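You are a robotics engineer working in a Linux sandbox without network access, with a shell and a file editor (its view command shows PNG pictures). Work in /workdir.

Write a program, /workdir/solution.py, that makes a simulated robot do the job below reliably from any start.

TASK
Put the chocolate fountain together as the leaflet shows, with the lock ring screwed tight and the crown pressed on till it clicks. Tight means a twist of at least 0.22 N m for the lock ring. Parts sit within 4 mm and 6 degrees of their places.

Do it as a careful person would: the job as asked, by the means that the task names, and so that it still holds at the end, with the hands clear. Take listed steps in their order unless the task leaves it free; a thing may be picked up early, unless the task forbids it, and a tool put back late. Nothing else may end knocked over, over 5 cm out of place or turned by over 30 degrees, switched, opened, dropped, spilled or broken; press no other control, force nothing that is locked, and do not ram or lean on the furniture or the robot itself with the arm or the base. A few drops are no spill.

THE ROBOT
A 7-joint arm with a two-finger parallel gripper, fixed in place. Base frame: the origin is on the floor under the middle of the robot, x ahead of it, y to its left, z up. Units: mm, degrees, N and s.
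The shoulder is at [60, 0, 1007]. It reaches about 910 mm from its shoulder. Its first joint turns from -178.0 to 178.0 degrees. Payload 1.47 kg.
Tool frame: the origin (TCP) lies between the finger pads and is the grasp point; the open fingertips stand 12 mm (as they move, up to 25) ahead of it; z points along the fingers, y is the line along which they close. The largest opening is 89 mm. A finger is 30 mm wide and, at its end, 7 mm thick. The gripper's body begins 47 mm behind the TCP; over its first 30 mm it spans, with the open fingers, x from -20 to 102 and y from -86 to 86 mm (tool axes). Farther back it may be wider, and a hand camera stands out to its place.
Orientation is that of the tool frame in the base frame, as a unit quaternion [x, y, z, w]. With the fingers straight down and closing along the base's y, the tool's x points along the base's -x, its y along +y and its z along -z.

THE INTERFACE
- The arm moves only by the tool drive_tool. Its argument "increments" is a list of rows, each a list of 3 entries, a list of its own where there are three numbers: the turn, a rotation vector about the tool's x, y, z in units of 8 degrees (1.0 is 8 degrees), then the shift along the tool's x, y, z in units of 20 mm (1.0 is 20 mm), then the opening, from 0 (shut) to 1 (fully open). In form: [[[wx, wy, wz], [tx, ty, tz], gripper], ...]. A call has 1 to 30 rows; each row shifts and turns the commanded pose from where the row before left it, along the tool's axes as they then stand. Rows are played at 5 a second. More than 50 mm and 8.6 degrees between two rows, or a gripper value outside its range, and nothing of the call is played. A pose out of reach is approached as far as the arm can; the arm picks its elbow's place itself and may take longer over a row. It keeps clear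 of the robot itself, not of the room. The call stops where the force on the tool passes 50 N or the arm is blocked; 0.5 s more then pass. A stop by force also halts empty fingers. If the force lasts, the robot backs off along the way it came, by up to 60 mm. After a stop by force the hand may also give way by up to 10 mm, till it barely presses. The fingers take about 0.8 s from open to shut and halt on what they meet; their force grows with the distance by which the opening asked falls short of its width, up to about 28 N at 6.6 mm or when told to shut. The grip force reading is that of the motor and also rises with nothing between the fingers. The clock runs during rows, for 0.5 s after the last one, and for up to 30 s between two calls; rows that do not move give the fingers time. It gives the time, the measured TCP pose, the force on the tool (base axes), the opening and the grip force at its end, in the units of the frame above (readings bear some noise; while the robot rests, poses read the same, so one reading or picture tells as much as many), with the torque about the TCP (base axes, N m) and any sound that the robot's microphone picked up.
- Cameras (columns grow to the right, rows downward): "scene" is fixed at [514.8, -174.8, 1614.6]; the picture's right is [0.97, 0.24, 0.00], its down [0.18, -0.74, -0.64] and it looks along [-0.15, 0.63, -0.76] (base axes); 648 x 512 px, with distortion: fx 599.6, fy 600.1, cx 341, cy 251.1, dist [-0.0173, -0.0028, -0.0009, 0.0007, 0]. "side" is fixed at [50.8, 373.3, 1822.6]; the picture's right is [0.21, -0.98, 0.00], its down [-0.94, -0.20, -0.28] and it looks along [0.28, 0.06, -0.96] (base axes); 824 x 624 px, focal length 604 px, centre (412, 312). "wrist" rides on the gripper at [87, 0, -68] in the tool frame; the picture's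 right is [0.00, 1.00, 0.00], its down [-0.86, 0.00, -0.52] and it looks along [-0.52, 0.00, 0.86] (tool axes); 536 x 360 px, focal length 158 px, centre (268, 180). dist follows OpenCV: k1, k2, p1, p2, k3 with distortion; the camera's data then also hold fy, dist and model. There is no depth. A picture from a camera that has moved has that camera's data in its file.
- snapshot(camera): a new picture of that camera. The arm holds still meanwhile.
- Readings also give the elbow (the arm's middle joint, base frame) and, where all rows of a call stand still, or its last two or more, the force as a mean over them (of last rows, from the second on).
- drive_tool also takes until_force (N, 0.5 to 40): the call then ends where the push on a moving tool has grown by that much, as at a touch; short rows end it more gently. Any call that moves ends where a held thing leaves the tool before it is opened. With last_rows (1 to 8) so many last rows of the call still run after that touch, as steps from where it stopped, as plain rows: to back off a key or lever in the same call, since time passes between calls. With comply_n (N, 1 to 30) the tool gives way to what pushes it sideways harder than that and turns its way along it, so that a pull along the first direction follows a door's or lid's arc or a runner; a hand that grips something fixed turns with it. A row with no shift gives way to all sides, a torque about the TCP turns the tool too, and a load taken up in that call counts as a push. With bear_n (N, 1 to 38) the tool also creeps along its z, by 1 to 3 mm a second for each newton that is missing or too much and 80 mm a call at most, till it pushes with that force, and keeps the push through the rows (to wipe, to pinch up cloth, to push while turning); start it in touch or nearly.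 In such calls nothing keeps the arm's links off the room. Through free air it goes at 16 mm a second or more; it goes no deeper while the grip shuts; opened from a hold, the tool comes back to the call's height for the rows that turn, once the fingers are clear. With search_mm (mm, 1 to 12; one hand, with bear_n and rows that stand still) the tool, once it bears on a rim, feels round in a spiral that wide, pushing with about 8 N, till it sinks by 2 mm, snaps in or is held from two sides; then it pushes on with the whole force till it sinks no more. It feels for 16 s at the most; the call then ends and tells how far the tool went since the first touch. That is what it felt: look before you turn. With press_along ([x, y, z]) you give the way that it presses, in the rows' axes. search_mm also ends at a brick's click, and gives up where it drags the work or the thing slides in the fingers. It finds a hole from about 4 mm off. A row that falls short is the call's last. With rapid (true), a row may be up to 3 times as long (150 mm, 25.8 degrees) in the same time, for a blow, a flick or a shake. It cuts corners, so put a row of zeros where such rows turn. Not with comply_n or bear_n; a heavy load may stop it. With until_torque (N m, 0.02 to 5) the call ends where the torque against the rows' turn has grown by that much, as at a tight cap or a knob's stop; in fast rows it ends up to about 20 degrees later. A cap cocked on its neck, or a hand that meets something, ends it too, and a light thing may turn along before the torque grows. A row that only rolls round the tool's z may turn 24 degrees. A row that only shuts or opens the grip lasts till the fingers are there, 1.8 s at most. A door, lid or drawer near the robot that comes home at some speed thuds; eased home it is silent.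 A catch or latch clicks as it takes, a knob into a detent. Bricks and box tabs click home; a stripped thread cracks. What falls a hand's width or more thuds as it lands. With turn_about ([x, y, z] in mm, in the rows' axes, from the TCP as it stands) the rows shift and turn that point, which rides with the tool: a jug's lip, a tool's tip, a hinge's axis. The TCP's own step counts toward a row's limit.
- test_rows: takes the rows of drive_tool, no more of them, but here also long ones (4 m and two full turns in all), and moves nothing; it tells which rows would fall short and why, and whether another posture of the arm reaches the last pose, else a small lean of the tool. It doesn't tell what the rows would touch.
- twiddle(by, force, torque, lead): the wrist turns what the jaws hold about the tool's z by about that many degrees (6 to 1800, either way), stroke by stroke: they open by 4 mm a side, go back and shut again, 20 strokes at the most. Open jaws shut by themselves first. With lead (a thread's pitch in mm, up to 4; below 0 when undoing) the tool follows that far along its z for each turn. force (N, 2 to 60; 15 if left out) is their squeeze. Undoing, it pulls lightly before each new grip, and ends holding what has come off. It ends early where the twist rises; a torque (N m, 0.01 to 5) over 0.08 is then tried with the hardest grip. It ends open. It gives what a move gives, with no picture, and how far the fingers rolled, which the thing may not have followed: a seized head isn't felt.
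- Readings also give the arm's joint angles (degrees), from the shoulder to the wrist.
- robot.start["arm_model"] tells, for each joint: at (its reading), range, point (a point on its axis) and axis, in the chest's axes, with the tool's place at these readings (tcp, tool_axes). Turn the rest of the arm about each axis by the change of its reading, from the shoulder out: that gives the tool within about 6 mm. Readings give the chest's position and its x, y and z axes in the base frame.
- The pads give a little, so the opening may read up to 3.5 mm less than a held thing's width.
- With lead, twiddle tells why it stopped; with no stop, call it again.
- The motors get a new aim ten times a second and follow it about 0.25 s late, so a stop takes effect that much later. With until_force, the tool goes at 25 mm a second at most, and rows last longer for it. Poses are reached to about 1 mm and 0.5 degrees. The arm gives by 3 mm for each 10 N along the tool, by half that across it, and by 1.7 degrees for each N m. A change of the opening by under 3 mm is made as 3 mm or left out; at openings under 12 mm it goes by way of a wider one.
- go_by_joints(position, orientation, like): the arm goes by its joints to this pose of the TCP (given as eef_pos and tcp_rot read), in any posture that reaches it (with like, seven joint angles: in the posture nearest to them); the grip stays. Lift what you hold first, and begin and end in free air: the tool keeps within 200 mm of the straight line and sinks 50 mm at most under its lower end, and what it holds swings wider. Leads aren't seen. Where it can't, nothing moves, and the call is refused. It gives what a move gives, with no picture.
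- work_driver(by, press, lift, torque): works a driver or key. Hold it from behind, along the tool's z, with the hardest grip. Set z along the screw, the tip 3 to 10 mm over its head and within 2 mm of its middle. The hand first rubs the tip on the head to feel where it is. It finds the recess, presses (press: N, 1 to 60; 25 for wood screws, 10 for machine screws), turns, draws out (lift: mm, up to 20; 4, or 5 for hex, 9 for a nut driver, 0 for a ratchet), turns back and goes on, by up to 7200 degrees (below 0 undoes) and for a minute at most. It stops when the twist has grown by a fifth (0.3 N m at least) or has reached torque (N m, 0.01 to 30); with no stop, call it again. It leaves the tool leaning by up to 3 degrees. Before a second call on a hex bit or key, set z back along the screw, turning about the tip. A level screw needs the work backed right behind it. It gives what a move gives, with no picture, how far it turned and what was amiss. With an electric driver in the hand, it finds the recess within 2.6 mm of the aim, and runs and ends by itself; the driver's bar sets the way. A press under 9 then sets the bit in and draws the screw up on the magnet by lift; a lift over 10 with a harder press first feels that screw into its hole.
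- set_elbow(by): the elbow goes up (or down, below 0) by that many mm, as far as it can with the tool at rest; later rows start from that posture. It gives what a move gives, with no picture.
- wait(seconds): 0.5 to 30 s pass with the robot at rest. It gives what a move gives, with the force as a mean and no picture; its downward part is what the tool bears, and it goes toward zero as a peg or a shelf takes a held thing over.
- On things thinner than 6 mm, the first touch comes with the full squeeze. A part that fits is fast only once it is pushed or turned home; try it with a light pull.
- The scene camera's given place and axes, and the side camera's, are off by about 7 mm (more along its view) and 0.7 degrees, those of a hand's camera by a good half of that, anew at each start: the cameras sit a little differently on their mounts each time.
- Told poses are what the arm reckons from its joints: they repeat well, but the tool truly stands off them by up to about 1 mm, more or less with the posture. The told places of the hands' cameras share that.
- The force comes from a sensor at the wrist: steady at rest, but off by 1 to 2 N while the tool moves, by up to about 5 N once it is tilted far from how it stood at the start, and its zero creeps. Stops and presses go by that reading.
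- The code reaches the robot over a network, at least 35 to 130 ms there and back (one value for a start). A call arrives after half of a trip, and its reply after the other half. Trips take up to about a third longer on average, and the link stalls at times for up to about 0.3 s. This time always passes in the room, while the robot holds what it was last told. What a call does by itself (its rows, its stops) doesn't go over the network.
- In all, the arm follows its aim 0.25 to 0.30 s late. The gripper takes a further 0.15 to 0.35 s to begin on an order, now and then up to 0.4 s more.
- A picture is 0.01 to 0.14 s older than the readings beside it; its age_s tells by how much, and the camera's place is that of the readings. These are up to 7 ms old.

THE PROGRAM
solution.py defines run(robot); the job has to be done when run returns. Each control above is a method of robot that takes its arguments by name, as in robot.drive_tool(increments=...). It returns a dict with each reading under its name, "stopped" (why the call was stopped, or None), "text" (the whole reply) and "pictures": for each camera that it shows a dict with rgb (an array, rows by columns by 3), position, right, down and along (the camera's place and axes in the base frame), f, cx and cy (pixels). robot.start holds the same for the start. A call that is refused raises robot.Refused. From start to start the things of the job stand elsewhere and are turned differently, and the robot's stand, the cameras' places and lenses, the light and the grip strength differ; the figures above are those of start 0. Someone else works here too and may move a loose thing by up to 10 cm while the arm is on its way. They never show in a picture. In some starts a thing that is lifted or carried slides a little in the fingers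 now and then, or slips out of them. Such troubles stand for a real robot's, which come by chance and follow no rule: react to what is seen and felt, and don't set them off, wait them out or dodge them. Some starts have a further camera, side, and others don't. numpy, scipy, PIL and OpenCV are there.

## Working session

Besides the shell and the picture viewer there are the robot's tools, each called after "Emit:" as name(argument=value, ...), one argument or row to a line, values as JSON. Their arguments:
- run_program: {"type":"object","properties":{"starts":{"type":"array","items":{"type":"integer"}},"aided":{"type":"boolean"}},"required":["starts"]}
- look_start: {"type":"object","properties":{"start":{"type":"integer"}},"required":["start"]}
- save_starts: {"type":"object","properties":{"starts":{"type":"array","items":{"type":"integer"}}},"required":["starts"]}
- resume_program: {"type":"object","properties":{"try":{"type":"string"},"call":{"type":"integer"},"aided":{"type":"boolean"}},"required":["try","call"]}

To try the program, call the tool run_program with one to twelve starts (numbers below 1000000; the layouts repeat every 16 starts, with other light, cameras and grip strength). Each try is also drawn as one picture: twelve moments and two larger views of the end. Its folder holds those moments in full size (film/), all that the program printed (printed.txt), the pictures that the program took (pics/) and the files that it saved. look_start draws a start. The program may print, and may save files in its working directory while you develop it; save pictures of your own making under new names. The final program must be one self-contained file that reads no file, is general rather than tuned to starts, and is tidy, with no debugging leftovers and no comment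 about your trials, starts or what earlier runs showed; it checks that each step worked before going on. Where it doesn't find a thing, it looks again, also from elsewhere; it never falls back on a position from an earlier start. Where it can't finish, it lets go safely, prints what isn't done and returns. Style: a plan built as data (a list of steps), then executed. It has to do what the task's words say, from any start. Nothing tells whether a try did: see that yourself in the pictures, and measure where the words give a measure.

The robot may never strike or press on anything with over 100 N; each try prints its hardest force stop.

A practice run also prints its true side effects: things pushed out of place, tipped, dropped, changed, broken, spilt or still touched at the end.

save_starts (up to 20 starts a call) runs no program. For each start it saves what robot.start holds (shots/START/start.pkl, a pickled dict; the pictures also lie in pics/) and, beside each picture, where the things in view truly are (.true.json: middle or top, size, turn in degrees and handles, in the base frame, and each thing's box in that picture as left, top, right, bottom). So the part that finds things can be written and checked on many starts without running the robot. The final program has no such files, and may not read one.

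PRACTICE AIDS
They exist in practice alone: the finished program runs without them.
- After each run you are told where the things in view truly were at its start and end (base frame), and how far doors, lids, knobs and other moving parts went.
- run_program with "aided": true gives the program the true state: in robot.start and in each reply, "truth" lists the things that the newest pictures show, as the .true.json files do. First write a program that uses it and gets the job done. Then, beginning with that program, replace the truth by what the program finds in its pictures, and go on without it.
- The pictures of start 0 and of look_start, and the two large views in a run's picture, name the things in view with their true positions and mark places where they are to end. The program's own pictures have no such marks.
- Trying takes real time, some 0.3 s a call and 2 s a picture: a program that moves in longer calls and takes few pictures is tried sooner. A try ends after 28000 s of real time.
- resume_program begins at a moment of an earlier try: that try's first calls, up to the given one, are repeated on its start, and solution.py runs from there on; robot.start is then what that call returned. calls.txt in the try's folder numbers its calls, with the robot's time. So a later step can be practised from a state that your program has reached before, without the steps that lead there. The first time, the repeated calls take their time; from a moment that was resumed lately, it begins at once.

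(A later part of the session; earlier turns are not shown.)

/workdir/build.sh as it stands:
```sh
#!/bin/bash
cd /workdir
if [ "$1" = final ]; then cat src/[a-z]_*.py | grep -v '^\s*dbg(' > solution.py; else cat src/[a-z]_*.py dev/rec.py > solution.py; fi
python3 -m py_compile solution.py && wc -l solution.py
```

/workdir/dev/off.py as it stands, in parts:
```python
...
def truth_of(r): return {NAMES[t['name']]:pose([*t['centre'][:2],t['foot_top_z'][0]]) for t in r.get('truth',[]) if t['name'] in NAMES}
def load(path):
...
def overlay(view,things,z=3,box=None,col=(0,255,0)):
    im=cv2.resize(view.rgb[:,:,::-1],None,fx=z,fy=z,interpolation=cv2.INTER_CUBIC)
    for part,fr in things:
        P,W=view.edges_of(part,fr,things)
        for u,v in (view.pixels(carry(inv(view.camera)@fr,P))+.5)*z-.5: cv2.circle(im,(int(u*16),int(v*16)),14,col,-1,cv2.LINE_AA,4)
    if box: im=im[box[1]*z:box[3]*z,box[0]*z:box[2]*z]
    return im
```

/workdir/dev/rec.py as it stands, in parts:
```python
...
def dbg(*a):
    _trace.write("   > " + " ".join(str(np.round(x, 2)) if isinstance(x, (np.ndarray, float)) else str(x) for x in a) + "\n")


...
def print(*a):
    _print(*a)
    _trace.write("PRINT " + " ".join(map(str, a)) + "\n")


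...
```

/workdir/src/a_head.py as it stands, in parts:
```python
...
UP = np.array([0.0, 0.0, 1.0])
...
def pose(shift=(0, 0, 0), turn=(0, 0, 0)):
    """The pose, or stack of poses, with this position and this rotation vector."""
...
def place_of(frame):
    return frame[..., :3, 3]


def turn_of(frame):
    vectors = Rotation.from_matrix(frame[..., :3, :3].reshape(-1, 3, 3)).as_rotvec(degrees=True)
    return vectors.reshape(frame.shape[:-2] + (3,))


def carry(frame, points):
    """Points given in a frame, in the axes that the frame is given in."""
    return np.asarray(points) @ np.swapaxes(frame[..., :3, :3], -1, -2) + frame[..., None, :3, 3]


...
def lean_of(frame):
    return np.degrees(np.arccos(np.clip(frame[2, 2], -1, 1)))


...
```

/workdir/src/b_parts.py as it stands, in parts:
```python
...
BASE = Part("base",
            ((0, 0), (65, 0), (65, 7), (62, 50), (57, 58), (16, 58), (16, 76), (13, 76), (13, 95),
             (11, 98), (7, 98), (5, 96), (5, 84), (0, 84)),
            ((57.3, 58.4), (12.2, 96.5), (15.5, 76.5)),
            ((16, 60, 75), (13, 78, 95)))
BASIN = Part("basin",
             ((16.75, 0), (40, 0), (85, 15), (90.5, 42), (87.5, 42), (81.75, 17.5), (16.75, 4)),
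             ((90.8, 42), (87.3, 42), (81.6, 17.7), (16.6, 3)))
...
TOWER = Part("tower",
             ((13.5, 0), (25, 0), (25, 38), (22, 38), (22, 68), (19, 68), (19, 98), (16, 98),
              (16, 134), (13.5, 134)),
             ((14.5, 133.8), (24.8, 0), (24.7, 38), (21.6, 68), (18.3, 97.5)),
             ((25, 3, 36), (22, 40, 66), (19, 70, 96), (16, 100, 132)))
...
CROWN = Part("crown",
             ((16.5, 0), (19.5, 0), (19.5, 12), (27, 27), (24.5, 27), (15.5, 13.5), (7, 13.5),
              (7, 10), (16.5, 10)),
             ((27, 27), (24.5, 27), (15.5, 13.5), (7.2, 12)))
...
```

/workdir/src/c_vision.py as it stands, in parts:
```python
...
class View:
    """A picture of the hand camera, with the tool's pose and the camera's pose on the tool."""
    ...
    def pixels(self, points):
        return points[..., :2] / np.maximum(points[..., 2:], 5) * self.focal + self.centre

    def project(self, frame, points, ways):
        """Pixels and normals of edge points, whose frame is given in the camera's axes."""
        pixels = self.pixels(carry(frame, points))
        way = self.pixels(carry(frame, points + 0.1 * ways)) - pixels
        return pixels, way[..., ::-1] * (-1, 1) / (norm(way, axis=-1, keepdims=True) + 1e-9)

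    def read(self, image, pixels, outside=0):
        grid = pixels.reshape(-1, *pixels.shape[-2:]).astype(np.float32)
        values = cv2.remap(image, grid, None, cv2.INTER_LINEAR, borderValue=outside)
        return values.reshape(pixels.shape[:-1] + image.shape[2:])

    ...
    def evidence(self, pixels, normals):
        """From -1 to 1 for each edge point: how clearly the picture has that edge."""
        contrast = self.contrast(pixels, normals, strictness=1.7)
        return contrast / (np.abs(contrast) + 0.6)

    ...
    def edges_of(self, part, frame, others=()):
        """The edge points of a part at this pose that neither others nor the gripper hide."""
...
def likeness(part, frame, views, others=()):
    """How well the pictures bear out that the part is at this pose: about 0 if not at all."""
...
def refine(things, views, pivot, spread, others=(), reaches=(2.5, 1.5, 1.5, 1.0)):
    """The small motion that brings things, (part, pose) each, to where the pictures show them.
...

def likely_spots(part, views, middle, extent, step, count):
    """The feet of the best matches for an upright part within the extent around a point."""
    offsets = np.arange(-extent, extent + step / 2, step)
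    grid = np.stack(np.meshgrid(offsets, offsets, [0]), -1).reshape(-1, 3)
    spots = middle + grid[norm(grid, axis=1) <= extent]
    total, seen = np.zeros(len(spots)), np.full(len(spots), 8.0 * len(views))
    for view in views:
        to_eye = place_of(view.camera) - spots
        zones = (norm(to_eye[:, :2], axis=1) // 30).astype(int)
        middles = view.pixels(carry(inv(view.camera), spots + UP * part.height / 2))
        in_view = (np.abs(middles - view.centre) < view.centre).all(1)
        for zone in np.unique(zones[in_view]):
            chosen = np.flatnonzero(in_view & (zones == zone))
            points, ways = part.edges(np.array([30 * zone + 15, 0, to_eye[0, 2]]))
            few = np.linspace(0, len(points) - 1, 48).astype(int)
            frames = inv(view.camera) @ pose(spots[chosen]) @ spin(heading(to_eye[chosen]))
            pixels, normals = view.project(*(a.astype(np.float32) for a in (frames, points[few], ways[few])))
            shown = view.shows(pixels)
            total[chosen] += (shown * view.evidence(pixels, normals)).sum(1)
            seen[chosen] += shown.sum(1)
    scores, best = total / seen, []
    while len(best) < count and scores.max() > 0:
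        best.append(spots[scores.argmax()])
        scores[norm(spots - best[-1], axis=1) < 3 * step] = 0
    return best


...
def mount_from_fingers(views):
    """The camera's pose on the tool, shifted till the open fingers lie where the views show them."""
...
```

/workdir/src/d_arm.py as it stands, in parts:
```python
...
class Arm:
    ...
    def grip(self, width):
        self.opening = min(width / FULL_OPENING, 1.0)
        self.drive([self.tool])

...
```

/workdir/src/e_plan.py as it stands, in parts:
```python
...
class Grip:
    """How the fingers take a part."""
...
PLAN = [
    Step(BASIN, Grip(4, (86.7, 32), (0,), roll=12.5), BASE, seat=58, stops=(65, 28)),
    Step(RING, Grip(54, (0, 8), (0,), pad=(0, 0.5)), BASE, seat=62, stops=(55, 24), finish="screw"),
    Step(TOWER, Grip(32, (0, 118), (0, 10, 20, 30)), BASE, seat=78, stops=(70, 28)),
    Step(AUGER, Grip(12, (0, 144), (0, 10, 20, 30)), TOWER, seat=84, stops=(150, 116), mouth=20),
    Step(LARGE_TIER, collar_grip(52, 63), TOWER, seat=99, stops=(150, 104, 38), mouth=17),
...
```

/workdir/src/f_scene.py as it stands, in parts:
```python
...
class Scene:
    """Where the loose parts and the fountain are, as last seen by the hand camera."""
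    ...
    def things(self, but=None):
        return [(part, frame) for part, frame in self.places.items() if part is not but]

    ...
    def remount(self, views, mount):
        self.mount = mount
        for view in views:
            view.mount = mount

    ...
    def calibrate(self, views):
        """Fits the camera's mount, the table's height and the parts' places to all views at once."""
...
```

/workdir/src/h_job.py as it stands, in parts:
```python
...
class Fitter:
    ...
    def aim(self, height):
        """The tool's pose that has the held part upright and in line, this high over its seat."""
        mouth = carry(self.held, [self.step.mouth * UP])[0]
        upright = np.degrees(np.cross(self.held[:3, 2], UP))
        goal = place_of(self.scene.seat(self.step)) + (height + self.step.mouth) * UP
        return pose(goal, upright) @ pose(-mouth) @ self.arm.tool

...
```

```bash
cd /workdir; cat src/h_job.py dev/rec.py dev/off.py; cat runs/005_start9/trace.txt | cut -c1-260 | tail -60
```

```text
# ---------------------------------------------------------------------------------- assembly

class Fitter:
    """Carries out one step of the plan."""

    def __init__(self, arm, scene, step):
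        self.arm, self.scene, self.step, self.part = arm, scene, step, step.part
        self.in_hand = None

    @property
    def held(self):
        return self.arm.tool @ self.in_hand

    @property
    def gap(self):
        """How far the held part is above its seat."""
        return self.held[2, 3] - self.scene.seat(self.step)[2, 3]

    def execute(self):
        route = self.take()
        self.arm.line(raised(self.arm.tool, 45), step=10)
        self.check_hold(self.scene.look())
        self.arm.travel(route.lifted, route.over_seat)
        for height in self.step.stops:
            self.line_up(height)
        getattr(self, self.step.finish)()
        self.scene.places[self.part] = self.scene.seat(self.step)
        self.scene.built.append(self.part)
        self.arm.grip(self.step.grip.opening)
        self.rise()
        self.scene.follow_fountain(self.scene.look(), self.part)

    def rise(self):
        height = self.scene.top() + 55
        if self.arm.tool[2, 3] < height - 5:
            self.arm.line(at_height(self.arm.tool, height))

    def take(self):
        arm, scene, part, grip = self.arm, self.scene, self.part, self.step.grip
        for _ in range(5):
            self.rise()
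            route = plan_route(arm, scene, self.step)
            hold = inv(scene.places[part]) @ route.grasp
            arm.travel(route.over_part)
            arm.grip(grip.opening)
            for height in (part.height - grip.spot[1] + 30, 0):
                moved = scene.find_again(part, scene.look())
                if moved is None or moved > 8:
                    break
                arm.line(raised(scene.places[part] @ hold, height), step=15 if height else 5, until_force=6)
            else:
                arm.line(scene.places[part] @ hold)
                scene.find_again(part, scene.look())
                arm.grip(0)
                in_hand = inv(arm.tool) @ scene.places[part]
                off_middle = (in_hand @ hold @ grip.contact)[1, 3]
                self.in_hand = pose((0, -off_middle, 0)) @ in_hand
                dbg("grasp err", place_of(in_hand @ hold), turn_of(in_hand @ hold), "width", arm.width)
                if part is AUGER:
                    scene.places[CUP] = scene.places[part]
                del scene.places[part]
                return route
        raise Trouble(f"could not take the {part.name}")

    def check_hold(self, view):
        pivot = self.arm.tool @ self.step.grip.contact
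        motion = refine([(self.part, self.held)], [view], pivot, (1, 0.4, 1, 0.5, 1.5, 0.3), self.scene.things())
        self.in_hand = inv(self.arm.tool) @ motion @ self.held
        dbg("hold", place_of(inv(pivot) @ motion @ pivot), turn_of(inv(pivot) @ motion @ pivot), likeness(self.part, self.held, [view], self.scene.things()), "foot", place_of(self.held), "lean", lean_of(self.held))

    def aim(self, height):
        """The tool's pose that has the held part upright and in line, this high over its seat."""
        mouth = carry(self.held, [self.step.mouth * UP])[0]
        upright = np.degrees(np.cross(self.held[:3, 2], UP))
        goal = place_of(self.scene.seat(self.step)) + (height + self.step.mouth) * UP
        return pose(goal, upright) @ pose(-mouth) @ self.arm.tool

    def offset(self):
        """The level shift that would bring the held part's mouth into line."""
        mouth = carry(self.held, [self.step.mouth * UP])[0]
        return (place_of(self.scene.seat(self.step)) - mouth) * (1, 1, 0)

    def line_up(self, height):
        arm, scene = self.arm, self.scene
        reply = arm.line(self.aim(height), step=5, until_force=5)
        if reply["stopped"]:
            raise Trouble(reply["stopped"])
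        view = scene.look()
        self.check_hold(view)
        scene.follow_fountain(view, self.step.onto, [(self.part, self.held)])
        dbg("offset", self.offset(), "gap", self.gap)
        arm.line(self.aim(height - 1))
        for _ in range(3):
            dbg("offset", self.offset(), "lean", lean_of(self.held))
            if norm(self.offset()) < 0.3:
                break
            arm.line(pose(self.offset() - UP) @ arm.tool)

    def sink(self, height, force=5, step=1.5):
        reply = self.arm.line(raised(self.arm.tool, height - self.gap), step=step, until_force=force)
        dbg("sunk", self.gap, self.offset())
        return bool(reply["stopped"])

    def lower(self):
        self.sink(-3)
        self.check_hold(self.scene.look())
        if self.gap > 15:
            raise Trouble("caught")

    def screw(self):
        self.sink(0)
        self.check_hold(self.scene.look())
        for _ in range(3):
            reply = self.arm.note(self.arm.robot.twiddle(by=720, force=30, torque=TIGHTENING_TORQUE, lead=THREAD_PITCH))
            self.scene.look()
            dbg("screwed", self.gap)
            if self.gap < 2:
                break

    def press(self):
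        self.sink(-8, force=30)
        self.check_hold(self.scene.look())


def run(robot):
    arm = Arm(robot)
    scene = Scene(robot, arm)
    scene.survey()
    for step in PLAN:
        Fitter(arm, scene, step).execute()
        print("done:", step.part.name)


# ------------------------------------------------------------ development recorder
import pickle as _pickle, traceback as _tb
_run = run
LOG = []


class _Recorder:
    def __init__(self, robot):
        self._robot, self.start, self.Refused = robot, robot.start, robot.Refused
        self.n = 0; self.seen = {}
        LOG.append(("start", {}, robot.start))

    def __getattr__(self, name):
        def call(**kw):
            reply = getattr(self._robot, name)(**kw)
            self.n += 1
            LOG.append((name, kw, reply))
            if "eef_pos" in reply:
                known = ("t", "eef_pos", "tcp_rot", "ft_force", "wrist_torque", "width", "grasp_force", "joint angles", "elbow", "chest position", "chest axes", "joints allow")
                extra = [l for l in reply["text"].split("\n") if not l.startswith(tuple(k + ":" for k in known) + ("joints allow",))]
                opts = {k: v for k, v in kw.items() if k not in ("increments", "position", "orientation", "like", "press_along")}
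                _trace.write("#%d %s n%d %s t%.1f p%s F%s T%s w%s g%s %s\n" % (self.n, name[:5], len(kw.get("increments", [])), opts or "", reply["t"], reply["eef_pos"], reply["ft_force"], reply["wrist_torque"], reply["width"], reply["grasp_force"], " | ".join(extra)))
            else:
                new = {t["name"]: (t["centre"][:2], t["foot_top_z"][0], t["yaw"], t["tilt"]) for t in reply.get("truth", []) if "foot_top_z" in t and "yaw" in t}
                ch = {k.replace("fountain", "").replace("chocolate", "").strip(): v for k, v in new.items() if k in self.seen and self.seen[k] != v}
                self.seen.update(new)
                _trace.write("#%d %s %s %s\n" % (self.n, name[:4], reply["text"][:200].replace("taken", ""), ch or ""))
            return reply
        return call


def dbg(*a):
    _trace.write("   > " + " ".join(str(np.round(x, 2)) if isinstance(x, (np.ndarray, float)) else str(x) for x in a) + "\n")


_print = print


def print(*a):
    _print(*a)
    _trace.write("PRINT " + " ".join(map(str, a)) + "\n")


def run(robot):
    global _trace
    _trace = open("trace.txt", "w")
    np.set_printoptions(suppress=True, linewidth=200)
    try:
        _run(_Recorder(robot))
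    except Exception:
        print(_tb.format_exc())
    finally:
        _trace.close()
        _pickle.dump(LOG, open("log.pkl", "wb"))
import sys,pickle,glob,time
src=''.join(open(f).read() for f in sorted(glob.glob('/workdir/src/[a-z]_*.py')))
exec(compile(src,'sol','exec'))
np.set_printoptions(suppress=True,linewidth=200,precision=2)
def dbg(*a): pass
NAMES={'chocolate fountain base':BASE,'fountain basin':BASIN,'fountain tower':TOWER,'auger':AUGER,'large fountain tier':LARGE_TIER,'medium fountain tier':MEDIUM_TIER,'small fountain tier':SMALL_TIER,'lock ring':RING,'fountain crown':CROWN}
def truth_of(r): return {NAMES[t['name']]:pose([*t['centre'][:2],t['foot_top_z'][0]]) for t in r.get('truth',[]) if t['name'] in NAMES}
def load(path):
    L=pickle.load(open(path+'/log.pkl','rb')); st=L[0][2]
    told=inv(pose(st['eef_pos'],Rotation.from_quat(st['tcp_rot']).as_rotvec(degrees=True)))@camera_pose(st['pictures']['wrist'])
    out=[];w=st['width'];last=st
    for i,(n,k,r) in enumerate(L):
        if 'width' in r: w=r['width'];last=r
        if n=='snapshot' and k['camera']=='wrist':
            p=r['pictures']['wrist']; out.append(dict(i=i,pic=p,tool=pose(last['eef_pos'],Rotation.from_quat(last['tcp_rot']).as_rotvec(degrees=True)),w=w,truth=truth_of(r),last=last))
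    return st,told,out
def overlay(view,things,z=3,box=None,col=(0,255,0)):
    im=cv2.resize(view.rgb[:,:,::-1],None,fx=z,fy=z,interpolation=cv2.INTER_CUBIC)
    for part,fr in things:
        P,W=view.edges_of(part,fr,things)
        for u,v in (view.pixels(carry(inv(view.camera)@fr,P))+.5)*z-.5: cv2.circle(im,(int(u*16),int(v*16)),14,col,-1,cv2.LINE_AA,4)
    if box: im=im[box[1]*z:box[3]*z,box[0]*z:box[2]*z]
    return im
#22 test every row is in reach 
#23 drive n26  t69.2 p[251.4, 550.8, 977.3] F[0.0, -0.2, 0.4] T[0.03, 0.01, 0.0] w88.8 g0.1 
#24 drive n1  t70.8 p[251.4, 550.8, 977.4] F[0.0, -0.3, 0.3] T[0.05, -0.01, 0.0] w28.4 g0.1 mean force: [0.02, -0.35, 0.32]
#25 snap  
   > again basin 0.46256298 [214.28 632.01 761.58]
#26 drive n9 {'until_force': 6} t76.8 p[253.9, 551.3, 847.1] F[-0.1, 0.0, 0.4] T[0.0, -0.02, 0.0] w28.4 g0.1 
#27 snap  
   > again basin 0.3727181 [214.26 632.36 760.92]
#28 drive n9 {'until_force': 6} t79.5 p[254.1, 552.0, 807.6] F[-0.3, 0.3, 0.0] T[-0.04, -0.04, 0.0] w28.4 g0.1 
#29 drive n1  t80.3 p[254.0, 552.1, 807.9] F[-0.4, -0.2, 0.2] T[0.02, -0.05, 0.0] w28.4 g0.0 
#30 snap  
   > again basin 0.34391224 [214.73 631.61 761.28]
#31 drive n1  t82.0 p[253.9, 552.4, 808.3] F[-1.3, 0.8, 2.5] T[0.51, 0.16, 0.02] w6.0 g27.2 mean force: [-0.68, 0.03, 1.36]
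   > grasp err [0.08 1.64 0.48] [-0.91 -0.21 -0.14] width 6.0
#32 drive n5  t83.7 p[253.9, 552.6, 852.6] F[0.0, 0.3, -1.9] T[-0.13, -0.04, 0.0] w5.6 g26.9 
#33 snap  {'basin': ([217.0, 631.0], 796.0, -157.0, 3)}
   > hold [-0.62 -0.38 -0.62] [-0.2   0.42 -0.09] -0.052357234 foot [213.98 632.75 804.95] lean 1.16
#34 drive n11  t86.5 p[385.7, 376.9, 986.3] F[-0.5, -0.3, -2.3] T[-0.1, -0.08, -0.02] w5.6 g27.0 
#35 drive n13 {'until_force': 5} t89.7 p[387.0, 377.3, 922.9] F[-0.2, 0.0, -1.2] T[-0.18, -0.03, 0.0] w5.6 g27.6 
#36 snap  {'basin': ([379.0, 464.0], 869.0, -177.0, 3)}
   > hold [-0.11 -0.31  0.17] [-0.04 -0.29 -0.01] -0.051120874 foot [376.23 467.23 876.46] lean 0.38
   > fountain [376.25 466.3  755.  ] base [376.23 466.28 754.99] [0.31]
   > offset [ 0.01 -0.96 -0.  ] gap 63.46
#37 drive n1  t90.7 p[387.7, 375.9, 923.9] F[-0.4, -0.1, -1.4] T[-0.15, -0.07, -0.01] w5.6 g27.1 
   > offset [-1.03  0.33 -0.  ] lean 0.22
#38 drive n1  t91.5 p[386.0, 376.5, 922.8] F[-0.4, -0.1, -1.4] T[-0.17, -0.07, 0.0] w5.6 g27.6 
   > offset [ 0.67 -0.27 -0.  ] lean 0.22
#39 drive n1  t92.3 p[387.0, 376.1, 921.8] F[-0.4, 0.1, -1.4] T[-0.18, -0.07, 0.0] w5.6 g28.3 
   > offset [-0.33  0.13 -0.  ] lean 0.22
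#40 drive n1  t93.0 p[386.8, 376.3, 921.1] F[-0.6, 0.1, -1.6] T[-0.17, -0.09, -0.01] w5.6 g27.7 
#41 drive n7 {'until_force': 5} t95.0 p[386.1, 375.9, 886.9] F[-0.2, 0.1, -1.3] T[-0.19, -0.04, 0.0] w5.6 g27.2 
#42 snap  {'basin': ([378.0, 463.0], 834.0, -177.0, 2)}
   > hold [ 0.02 -0.27  0.64] [-0.3   0.05  0.01] -0.015191221 foot [375.57 466.57 840.35] lean 0.06
   > fountain [378.22 465.43 754.63] base [378.21 465.39 754.62] [0.22]
   > offset [ 2.65 -1.19 -0.  ] gap 27.73
#43 drive n1  t95.9 p[389.2, 375.6, 886.4] F[-1.2, 1.2, -1.5] T[-0.19, -0.04, 0.05] w5.6 g28.3 
   > offset [-0.   -0.93 -0.  ] lean 0.1
#44 drive n1  t96.6 p[389.1, 375.0, 885.5] F[-1.0, 2.6, -0.8] T[-0.01, 0.02, 0.04] w5.6 g27.7 
   > offset [-0.06 -0.53 -0.  ] lean 0.32
#45 drive n1  t97.4 p[389.0, 374.8, 884.7] F[-1.2, 2.8, -0.5] T[0.06, -0.01, 0.03] w5.6 g27.6 
   > offset [ 0.04 -0.42 -0.  ] lean 0.44
#46 drive n1  t98.2 p[389.1, 374.7, 884.3] F[-0.9, 2.6, -0.1] T[0.13, 0.04, 0.04] w5.6 g27.6 
#47 drive n20 {'until_force': 5} t100.5 p[388.5, 374.0, 876.8] F[-1.7, 2.0, 1.1] T[0.18, 0.0, 0.07] w5.6 g27.3 stopped in row 9: the force on the tool changed by as much as was asked; the commanded pose now lies on the row's line, as far along as the tool got
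   > sunk 19.48 [ 0.57 -0.17 -0.  ]
#48 snap  {'basin': ([380.0, 462.0], 830.0, -177.0, 0)}
   > hold [-0.31  0.16  0.49] [-0.06  0.63 -0.05] 0.08776046 foot [377.84 465.51 831.47] lean 1.24
PRINT Traceback (most recent call last):
  File "solution.py", line 1000, in run
    _run(_Recorder(robot))
    ~~~~^^^^^^^^^^^^^^^^^^
  File "solution.py", line 948, in run
    Fitter(arm, scene, step).execute()
    ~~~~~~~~~~~~~~~~~~~~~~~~~~~~~~~~^^
  File "solution.py", line 844, in execute
    getattr(self, self.step.finish)()
    ~~~~~~~~~~~~~~~~~~~~~~~~~~~~~~~^^
  File "solution.py", line 926, in lower
    raise Trouble("caught")
<run_path>.Trouble: caught
```

```bash
cd /workdir; cat > tmp/v1.py <<'E'
exec(open('dev/off.py').read())
st,told,sh=load('runs/005_start9')
print([s['i'] for s in sh])
L=pickle.load(open('runs/005_start9/log.pkl','rb'))
for t in L[33][2]['truth']: print(t)
ims=[cv2.resize(s['pic']['rgb'][:,:,::-1],None,fx=1.7,fy=1.7,interpolation=cv2.INTER_CUBIC) for s in sh if s['i'] in (30,33,36,42)]
cv2.imwrite('tmp/a.png',np.vstack([np.hstack(ims[:2]),np.hstack(ims[2:])]))
E
python3 tmp/v1.py; head -40 runs/005_start9/trace.txt | cut -c1-200
```

```text
[3, 5, 7, 9, 11, 13, 15, 17, 19, 21, 25, 27, 30, 33, 36, 42, 48]
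{'name': 'chocolate fountain base', 'centre': [378.0, 465.0, 804.0], 'size': [132.0, 132.0, 98.0], 'yaw': 0.0, 'tilt': 0, 'foot_top_z': [755.0, 853.0]}
{'name': 'fountain basin', 'centre': [217.0, 631.0, 823.0], 'size': [181.0, 181.0, 42.0], 'yaw': -157.0, 'tilt': 3, 'foot_top_z': [796.0, 850.0]}
{'name': 'fountain tower', 'centre': [17.0, 602.0, 828.0], 'size': [50.0, 50.0, 134.0], 'yaw': -44.0, 'tilt': 0, 'foot_top_z': [761.0, 895.0]}
{'name': 'auger', 'centre': [539.0, 367.0, 841.0], 'size': [24.0, 24.0, 160.0], 'yaw': -47.0, 'tilt': 0, 'foot_top_z': [761.0, 921.0]}
{'name': 'large fountain tier', 'centre': [601.0, 268.0, 777.0], 'size': [126.0, 126.0, 32.0], 'yaw': -47.0, 'tilt': 0, 'foot_top_z': [761.0, 793.0]}
{'name': 'medium fountain tier', 'centre': [494.0, 154.0, 777.0], 'size': [106.0, 106.0, 32.0], 'yaw': -47.0, 'tilt': 0, 'foot_top_z': [761.0, 793.0]}
{'name': 'small fountain tier', 'centre': [440.0, 267.0, 777.0], 'size': [86.0, 86.0, 32.0], 'yaw': -47.0, 'tilt': 0, 'foot_top_z': [761.0, 793.0]}
{'name': 'lock ring', 'centre': [136.0, 489.0, 769.0], 'size': [54.0, 54.0, 16.0], 'yaw': -44.0, 'tilt': 0, 'foot_top_z': [761.0, 777.0]}
{'name': 'fountain crown', 'centre': [76.0, 546.0, 774.0], 'size': [54.0, 54.0, 27.0], 'yaw': -44.0, 'tilt': 0, 'foot_top_z': [761.0, 788.0]}
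{'name': 'fountain basin tray', 'centre': [152.0, 625.0, 763.0], 'size': [270.0, 340.0, 16.0], 'yaw': -44.0, 'tilt': 0, 'foot_top_z': [755.0, 771.0]}
{'name': 'chocolate fountain leaflet', 'centre': [565.0, 626.0, 888.0], 'size': [420.0, 193.0, 265.0], 'yaw': -45.0, 'tilt': 0, 'foot_top_z': [755.0, 1020.0]}
{'name': 'fountain tier tray', 'centre': [517.0, 244.0, 778.0], 'size': [270.0, 340.0, 46.0], 'yaw': -47.0, 'tilt': 0, 'foot_top_z': [755.0, 801.0]}
#1 go_by n0  t4.9 p[506.1, 62.1, 1060.5] F[-0.7, 0.5, 0.5] T[-0.02, -0.07, 0.02] w88.8 g0.0 
#2 drive n2  t5.9 p[505.4, 61.6, 1010.0] F[0.0, 0.6, 0.3] T[-0.05, 0.02, -0.03] w88.8 g0.1 
#3 snap  
#4 drive n13  t9.2 p[492.9, 209.2, 1009.8] F[-0.2, -0.1, 0.2] T[0.02, -0.03, -0.01] w88.8 g0.0 
#5 snap  
#6 drive n5  t11.0 p[362.8, 290.3, 1008.6] F[-0.6, -0.3, 0.0] T[0.04, -0.08, -0.04] w88.8 g0.0 
#7 snap  
#8 drive n5  t12.8 p[285.6, 424.0, 1011.2] F[0.1, 0.2, 0.2] T[-0.03, 0.02, -0.01] w88.8 g0.0 
#9 snap  
#10 drive n13  t16.0 p[139.4, 442.7, 1010.5] F[0.6, -0.3, 0.6] T[0.01, 0.05, 0.02] w88.8 g0.1 
#11 snap  
   > search base 0.39165002 [377.99 463.71 753.77]
   > search basin 0.3837298 [215.77 630.65 759.56]
   > search large tier 0.44118914 [600.92 265.76 760.62]
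   > search medium tier 0.42140293 [493.48 152.58 761.59]
   > search small tier 0.45897725 [439.31 265.87 761.06]
   > search lock ring 0.40558583 [136.87 488.19 759.06]
   > search crown 0.19172885 [ 78.57 545.74 760.45]
   > search tower 0.13668194 [ 21.32 601.62 761.78]
   > search auger 0.25745893 [539.39 364.45 760.5 ]
   > calibrated [ 88.9   -6.06 -64.35] table 754.59
   > search tower 0.12553638 [ 18.79 601.77 761.88]
   > calibrated [ 88.9   -6.07 -64.36] table 754.57
#12 drive n7  t45.3 p[-64.6, 504.8, 1008.9] F[0.1, -0.6, 0.2] T[0.09, 0.0, -0.03] w88.8 g0.1 
#13 snap  
#14 drive n9  t47.7 p[215.2, 538.9, 1010.0] F[-0.5, -0.2, 0.6] T[0.01, -0.03, 0.0] w88.8 g0.0 
#15 snap  
#16 drive n9  t51.0 p[434.5, 359.3, 1009.9] F[-0.3, 0.5, 0.2] T[-0.06, -0.03, -0.02] w88.8 g0.1 
#17 snap  
#18 drive n9  t53.5 p[602.9, 133.3, 1008.5] F[-0.4, 0.1, 0.8] T[-0.02, -0.01, -0.01] w88.8 g0.1 
#19 snap  
#20 drive n9  t56.8 p[561.0, -143.6, 1008.8] F[-0.6, 0.4, 0.0] T[-0.05, -0.07, 0.01] w88.8 g0.0 
#21 snap  
   > search tower 0.19254991 [ 18.52 602.19 761.58]
   > calibrated [ 89.06  -5.77 -64.3 ] table 754.96
   > calibrated [ 89.05  -5.68 -64.32] table 754.87
   > route basin 0 -50.0 -50.0 1.96 [ 29.   9.  17. 128.  11.  36.  32.]
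#22 test every row is in reach 
#23 drive n26  t69.2 p[251.4, 550.8, 977.3] F[0.0, -0.2, 0.4] T[0.03, 0.01, 0.0] w88.8 g0.1 
#24 drive n1  t70.8 p[251.4, 550.8, 977.4] F[0.0, -0.3, 0.3] T[0.05, -0.01, 0.0] w28.4 g0.1 mean force: [0.02, -0.35, 0.32]
```

View /workdir/tmp/a.png

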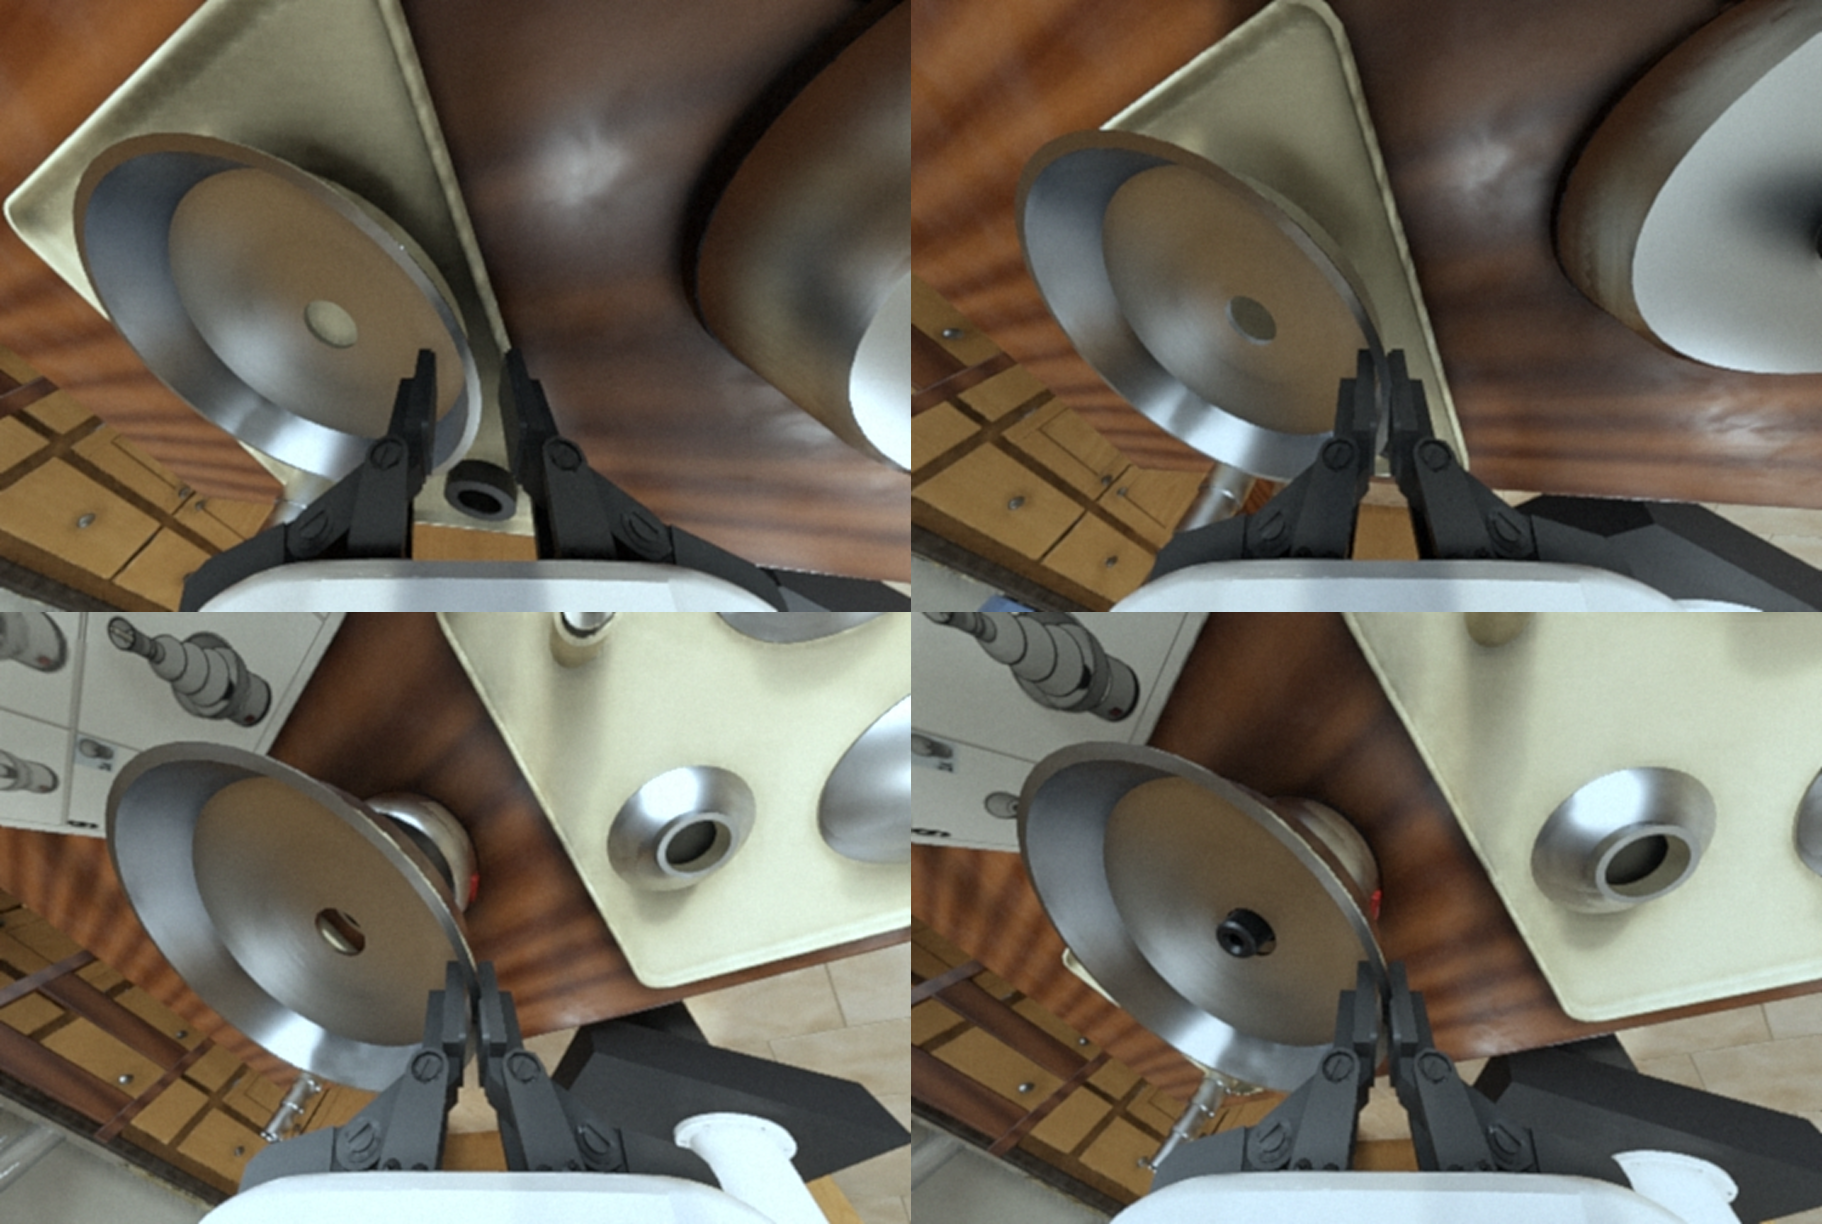

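```bash
cd /workdir; python3 - <<'E'
import re
s=open('src/c_vision.py').read()
s=s.replace('''def likely_spots(''','''def track(part, frame, view, pivot, spread, others=()):
    """The pose and likeness of a part that may have moved by a few times the spread."""
    points, ways = view.edges_of(part, frame, others)
    if len(points) < 5:
        return frame, 0.0
    trials = np.random.default_rng(0).normal(size=(1500, 6)) * spread * np.linspace(0.5, 3, 1500)[:, None]
    starts = pivot @ pose(trials[:, :3], trials[:, 3:]) @ inv(pivot) @ frame
    scores = view.evidence(*view.project(inv(view.camera) @ starts, points, ways)).sum(1)
    matches = []
    for start in [frame, *starts[np.argsort(-scores)[:4]]]:
        found = refine([(part, start)], [view], pivot, spread, others) @ start
        matches.append((found, likeness(part, found, [view], others)))
    best = max(matches, key=lambda match: match[1])
    return best if best[1] > matches[0][1] + 0.05 else matches[0]


def likely_spots(''')
open('src/c_vision.py','w').write(s)
E
cat > tmp/v1.py <<'E'
exec(open('dev/off.py').read())
st,told,sh=load('runs/005_start9')
class A: pass
vs=[View(s['pic'],s['tool'],told,s['w']) for s in sh[:10]]
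sc=Scene.__new__(Scene); sc.mount=told; sc.table=755.; sc.places=truth_of(st); 
sc.remount(vs,mount_from_fingers(vs)); sc.calibrate(vs); sc.calibrate(vs)
print(place_of(sc.mount))
S={s['i']:s for s in sh}
in_hand=inv(S[30]['tool'])@pose([214.73,631.61,761.28])
ims=[]
for i in (33,36,42,48):
    s=S[i]; v=View(s['pic'],s['tool'],sc.mount,s['w'])
    piv=s['tool']@PLAN[0].grip.contact
    t=time.time()
    f,score=track(BASIN,s['tool']@in_hand,v,piv,(1.5,0.6,1.5,1.5,2,0.5))
    m=inv(piv)@f@inv(s['tool']@in_hand)@piv
    print(i,score,place_of(m),turn_of(m),'foot',place_of(f),'centre',carry(f,[21*UP]),'lean',lean_of(f),time.time()-t)
    ims.append(overlay(v,[(BASIN,f)],3,(30,60,330,330)))
cv2.imwrite('tmp/a.png',np.vstack([np.hstack(ims[:2]),np.hstack(ims[2:])]))
E
python3 tmp/v1.py
```

```text
[ 88.73  -5.86 -64.54]
33 0.31311107 [ 0.87  0.99 -0.18] [-3.36 -0.14 -0.04] foot [216.63 629.9  801.3 ] centre [[216.11 630.93 822.27]] lean 3.151011254978958 0.06161165237426758
36 0.38053507 [-0.15  2.44 -0.18] [-3.19  0.05  1.12] foot [378.92 462.18 872.81] centre [[378.96 462.97 893.8 ]] lean 2.1392451706635556 0.06371617317199707
42 0.32734 [ 0.59  1.   -0.79] [-3.72 -0.16  0.08] foot [377.33 462.14 837.82] centre [[377.26 462.9  858.81]] lean 2.0806179481774545 0.05876970291137695
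48 0.33645198 [ 3.    0.96 -0.42] [-2.77 -0.76 -1.57] foot [379.04 461.78 830.55] centre [[379.13 461.78 851.55]] lean 0.2591701056265515 0.06296396255493164
```

View /workdir/tmp/a.png

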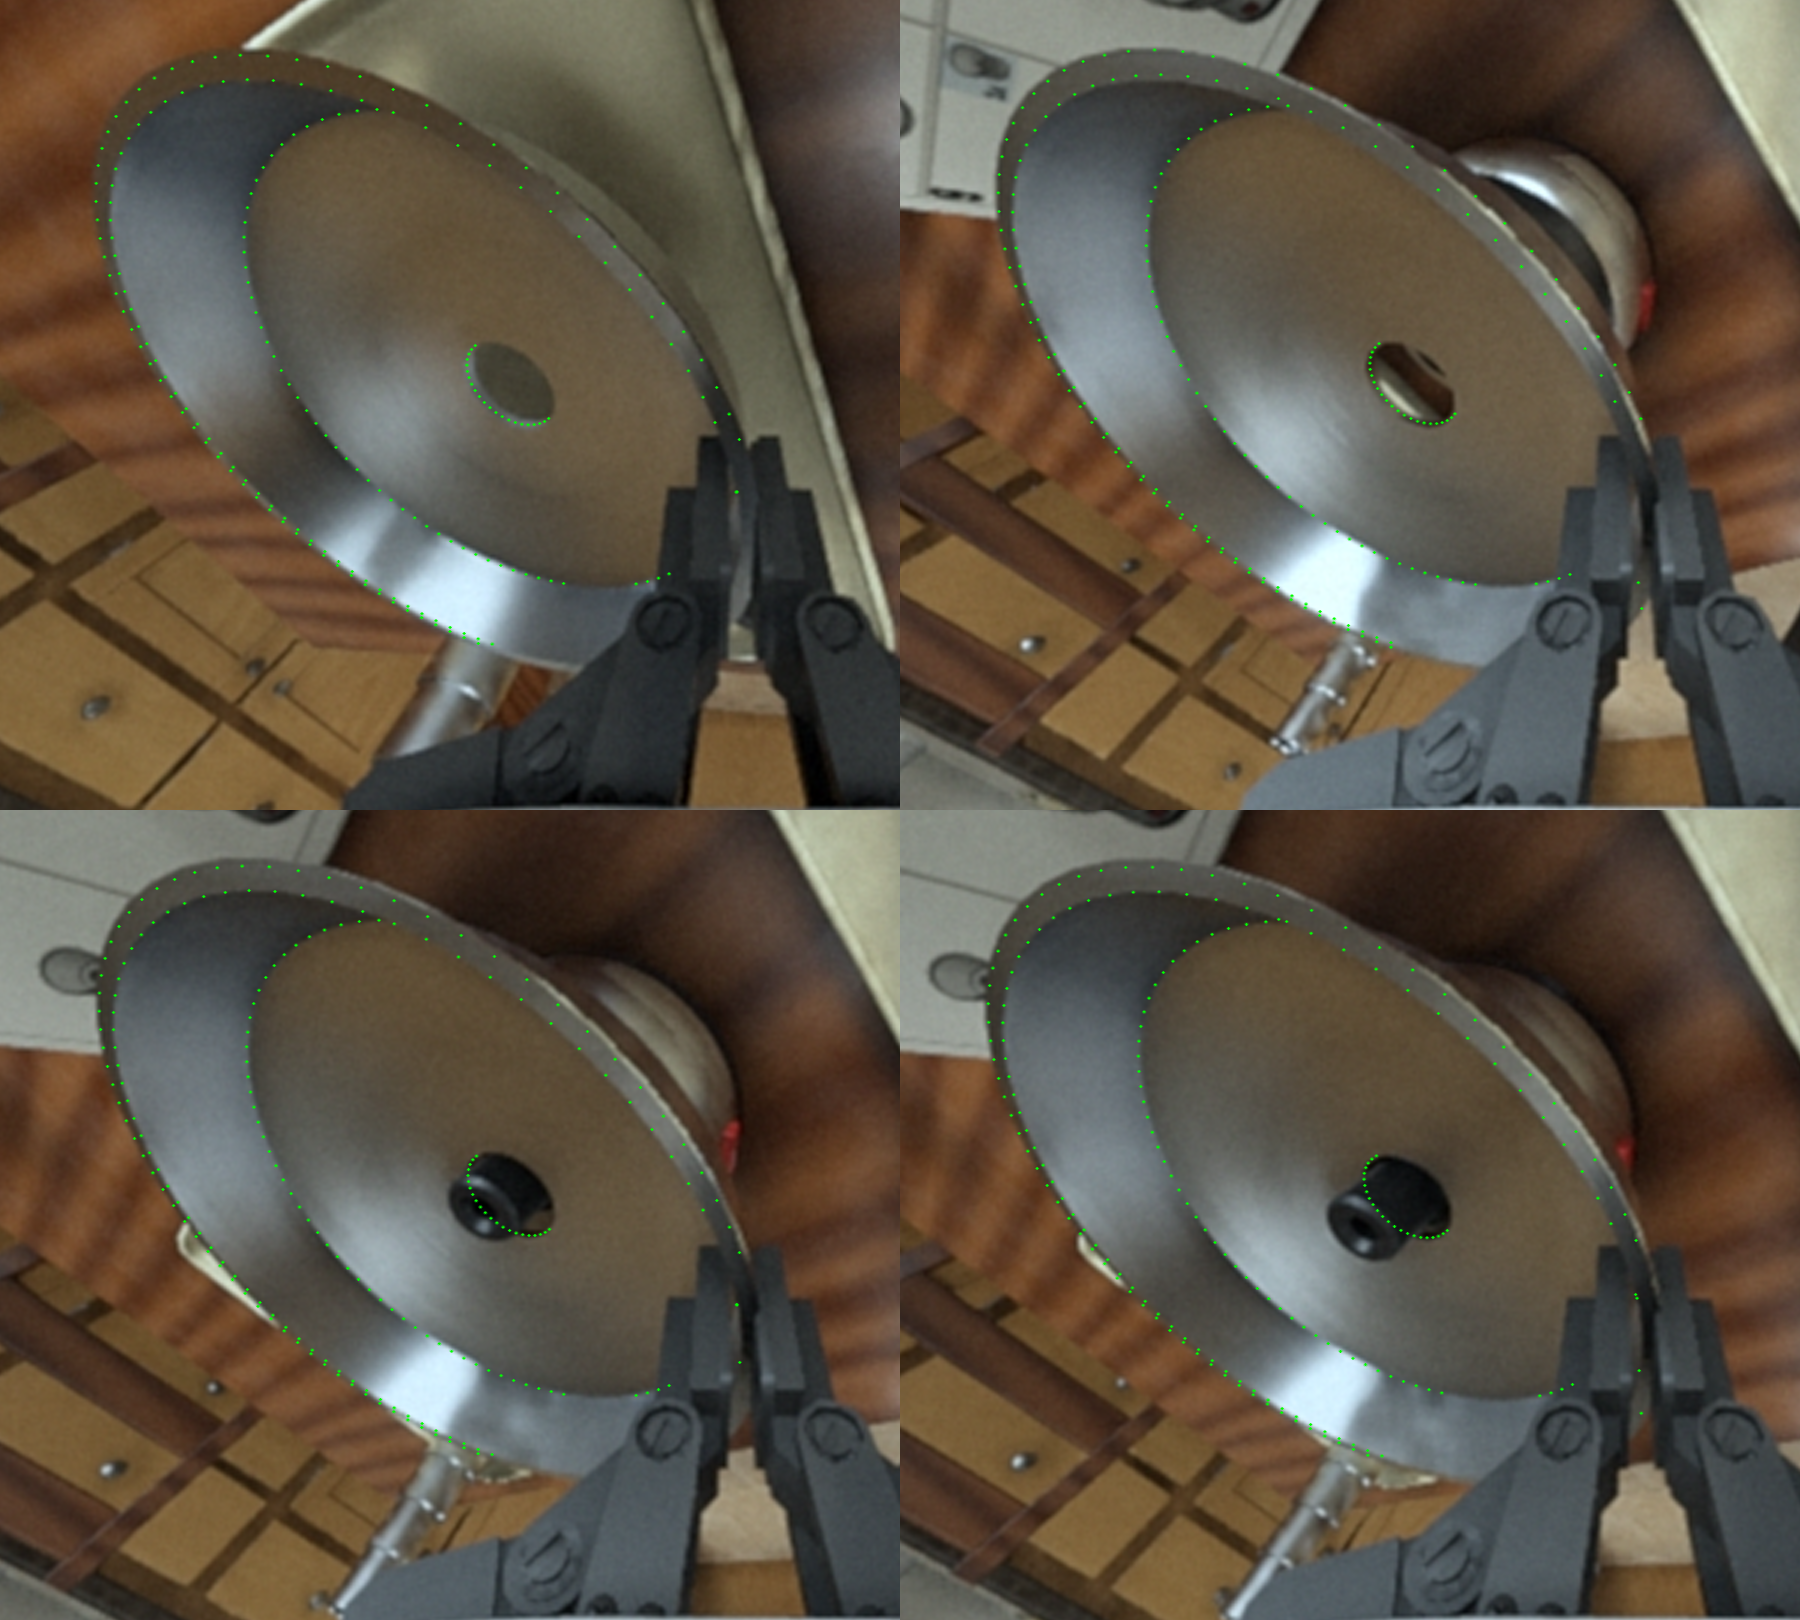

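```bash
cd /workdir; python3 - <<'E'
s=open('src/b_parts.py').read()
s=s.replace("(81.75, 17.5), (16.75, 4))","(81.75, 17.5), (16.75, 3))")
open('src/b_parts.py','w').write(s)
s=open('src/e_plan.py').read()
s=s.replace("Grip(4, (86.7, 32), (0,), roll=12.5)","Grip(5.6, (85.7, 32), (0,), roll=16.5)").replace("stops=(65, 28)","stops=(65, 30)")
open('src/e_plan.py','w').write(s)
s=open('src/h_job.py').read()
a=s.index("        motion = refine([(self.part, self.held)]"); b=s.index("    def aim(")
s=s[:a]+'''        before = self.held
        frame, score = track(self.part, self.held, view, pivot, (1.5, 0.5, 1.5, 1, 2, 0.4), self.scene.things())
        self.in_hand = inv(self.arm.tool) @ frame
        dbg("hold", place_of(inv(pivot) @ frame @ inv(before) @ pivot), turn_of(inv(pivot) @ frame @ inv(before) @ pivot), score, "centre", carry(frame, [self.part.height / 2 * UP])[0], "foot", place_of(self.held), "lean", lean_of(self.held))

'''+s[b:]
open('src/h_job.py','w').write(s)
E
./build.sh
```

```text
1022 solution.py
```

Emit:
run_program(
  starts=[9],
  aided=true,
)

```text
start 9: the program ran to its end; ended at 54 s after 21 calls; force stops 0; side effects: none; picture: runs/006_start9/film.png
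truly, at the start (base frame, mm): chocolate fountain base middle [378.0, 465.0, 804.0], turned 0.0 degrees; fountain basin middle [215.0, 632.0, 782.0], turned -157.0 degrees; fountain tower middle [17.0, 602.0, 828.0], turned -44.0 degrees; auger middle [539.0, 367.0, 841.0], turned -47.0 degrees; large fountain tier middle [601.0, 268.0, 777.0], turned -47.0 degrees; medium fountain tier middle [494.0, 154.0, 777.0], turned -47.0 degrees; small fountain tier middle [440.0, 267.0, 777.0], turned -47.0 degrees; lock ring middle [136.0, 489.0, 769.0], turned -44.0 degrees; fountain crown middle [76.0, 546.0, 774.0], turned -44.0 degrees; fountain tier tray middle [517.0, 244.0, 778.0], turned -47.0 degrees
truly, at the end (base frame, mm): chocolate fountain base middle [378.0, 465.0, 804.0], turned 0.0 degrees; fountain basin middle [215.0, 632.0, 782.0], turned -157.0 degrees; fountain tower middle [17.0, 602.0, 828.0], turned -44.0 degrees; auger middle [539.0, 367.0, 841.0], turned -47.0 degrees; large fountain tier middle [601.0, 268.0, 777.0], turned -47.0 degrees; medium fountain tier middle [494.0, 154.0, 777.0], turned -47.0 degrees; small fountain tier middle [440.0, 267.0, 777.0], turned -47.0 degrees; lock ring middle [136.0, 489.0, 769.0], turned -44.0 degrees; fountain crown middle [76.0, 546.0, 774.0], turned -44.0 degrees
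Traceback (most recent call last):
  File "solution.py", line 1017, in run
    _run(_Recorder(robot))
    ~~~~^^^^^^^^^^^^^^^^^^
  File "solution.py", line 963, in run
    scene.survey()
    ~~~~~~~~~~~~^^
  File "solution.py", line 686, in survey
    raise Trouble("not found: " + ", ".join(missing))
<run_path>.Trouble: not found: tower
```

```bash
cd /workdir; cat >> dev/off.py <<'E'
def calibrated(path,n=5):
    st,told,sh=load(path)
    vs=[View(s['pic'],s['tool'],told,s['w']) for s in sh[:n]]
    sc=Scene.__new__(Scene); sc.mount=told; sc.table=755.; sc.places=truth_of(st); sc.built=[BASE]
    for s in sh[:n]: sc.places={**s['truth'],**sc.places}
    sc.remount(vs,mount_from_fingers(vs)); sc.calibrate(vs); sc.calibrate(vs)
    for s in sh: s['view']=View(s['pic'],s['tool'],sc.mount,s['w'])
    return sc,sh
def crop(v,part,fr,things,half=40,z=4,draw=True):
    c=v.pixels(carry(inv(v.camera)@fr,[part.height/2*UP]))[0].round().astype(int)
    im=overlay(v,things if draw else [],z)
    im=cv2.copyMakeBorder(im,*[600*z]*4,cv2.BORDER_CONSTANT)
    c=np.clip(c,-400,900)+600
    return im[(c[1]-half)*z:(c[1]+half)*z,(c[0]-half)*z:(c[0]+half)*z]
E
cat > tmp/v1.py <<'E'
exec(open('dev/off.py').read())
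sc,sh=calibrated('runs/006_start9')
rows=[]
for part in (TOWER,CROWN):
  fr=sc.places[part]
  print(part.name,place_of(fr),[round(float(likeness(part,fr,[s['view']],sc.things())),2) for s in sh])
  for d in (False,True):
    rows.append(np.hstack([crop(s['view'],part,fr,[(part,fr)],36,4,d) for s in sh[1:8]]))
cv2.imwrite('tmp/a.png',np.vstack(rows))
E
python3 tmp/v1.py
```

```text
tower [ 15.92 603.12 760.53] [0.0, 0.0, 0.16, 0.15, 0.18, 0.22, 0.23, 0.0, 0.0, 0.0]
crown [ 76.7  545.36 760.49] [0.0, 0.16, 0.24, 0.13, 0.34, 0.29, 0.24, 0.15, 0.0, 0.0]
```

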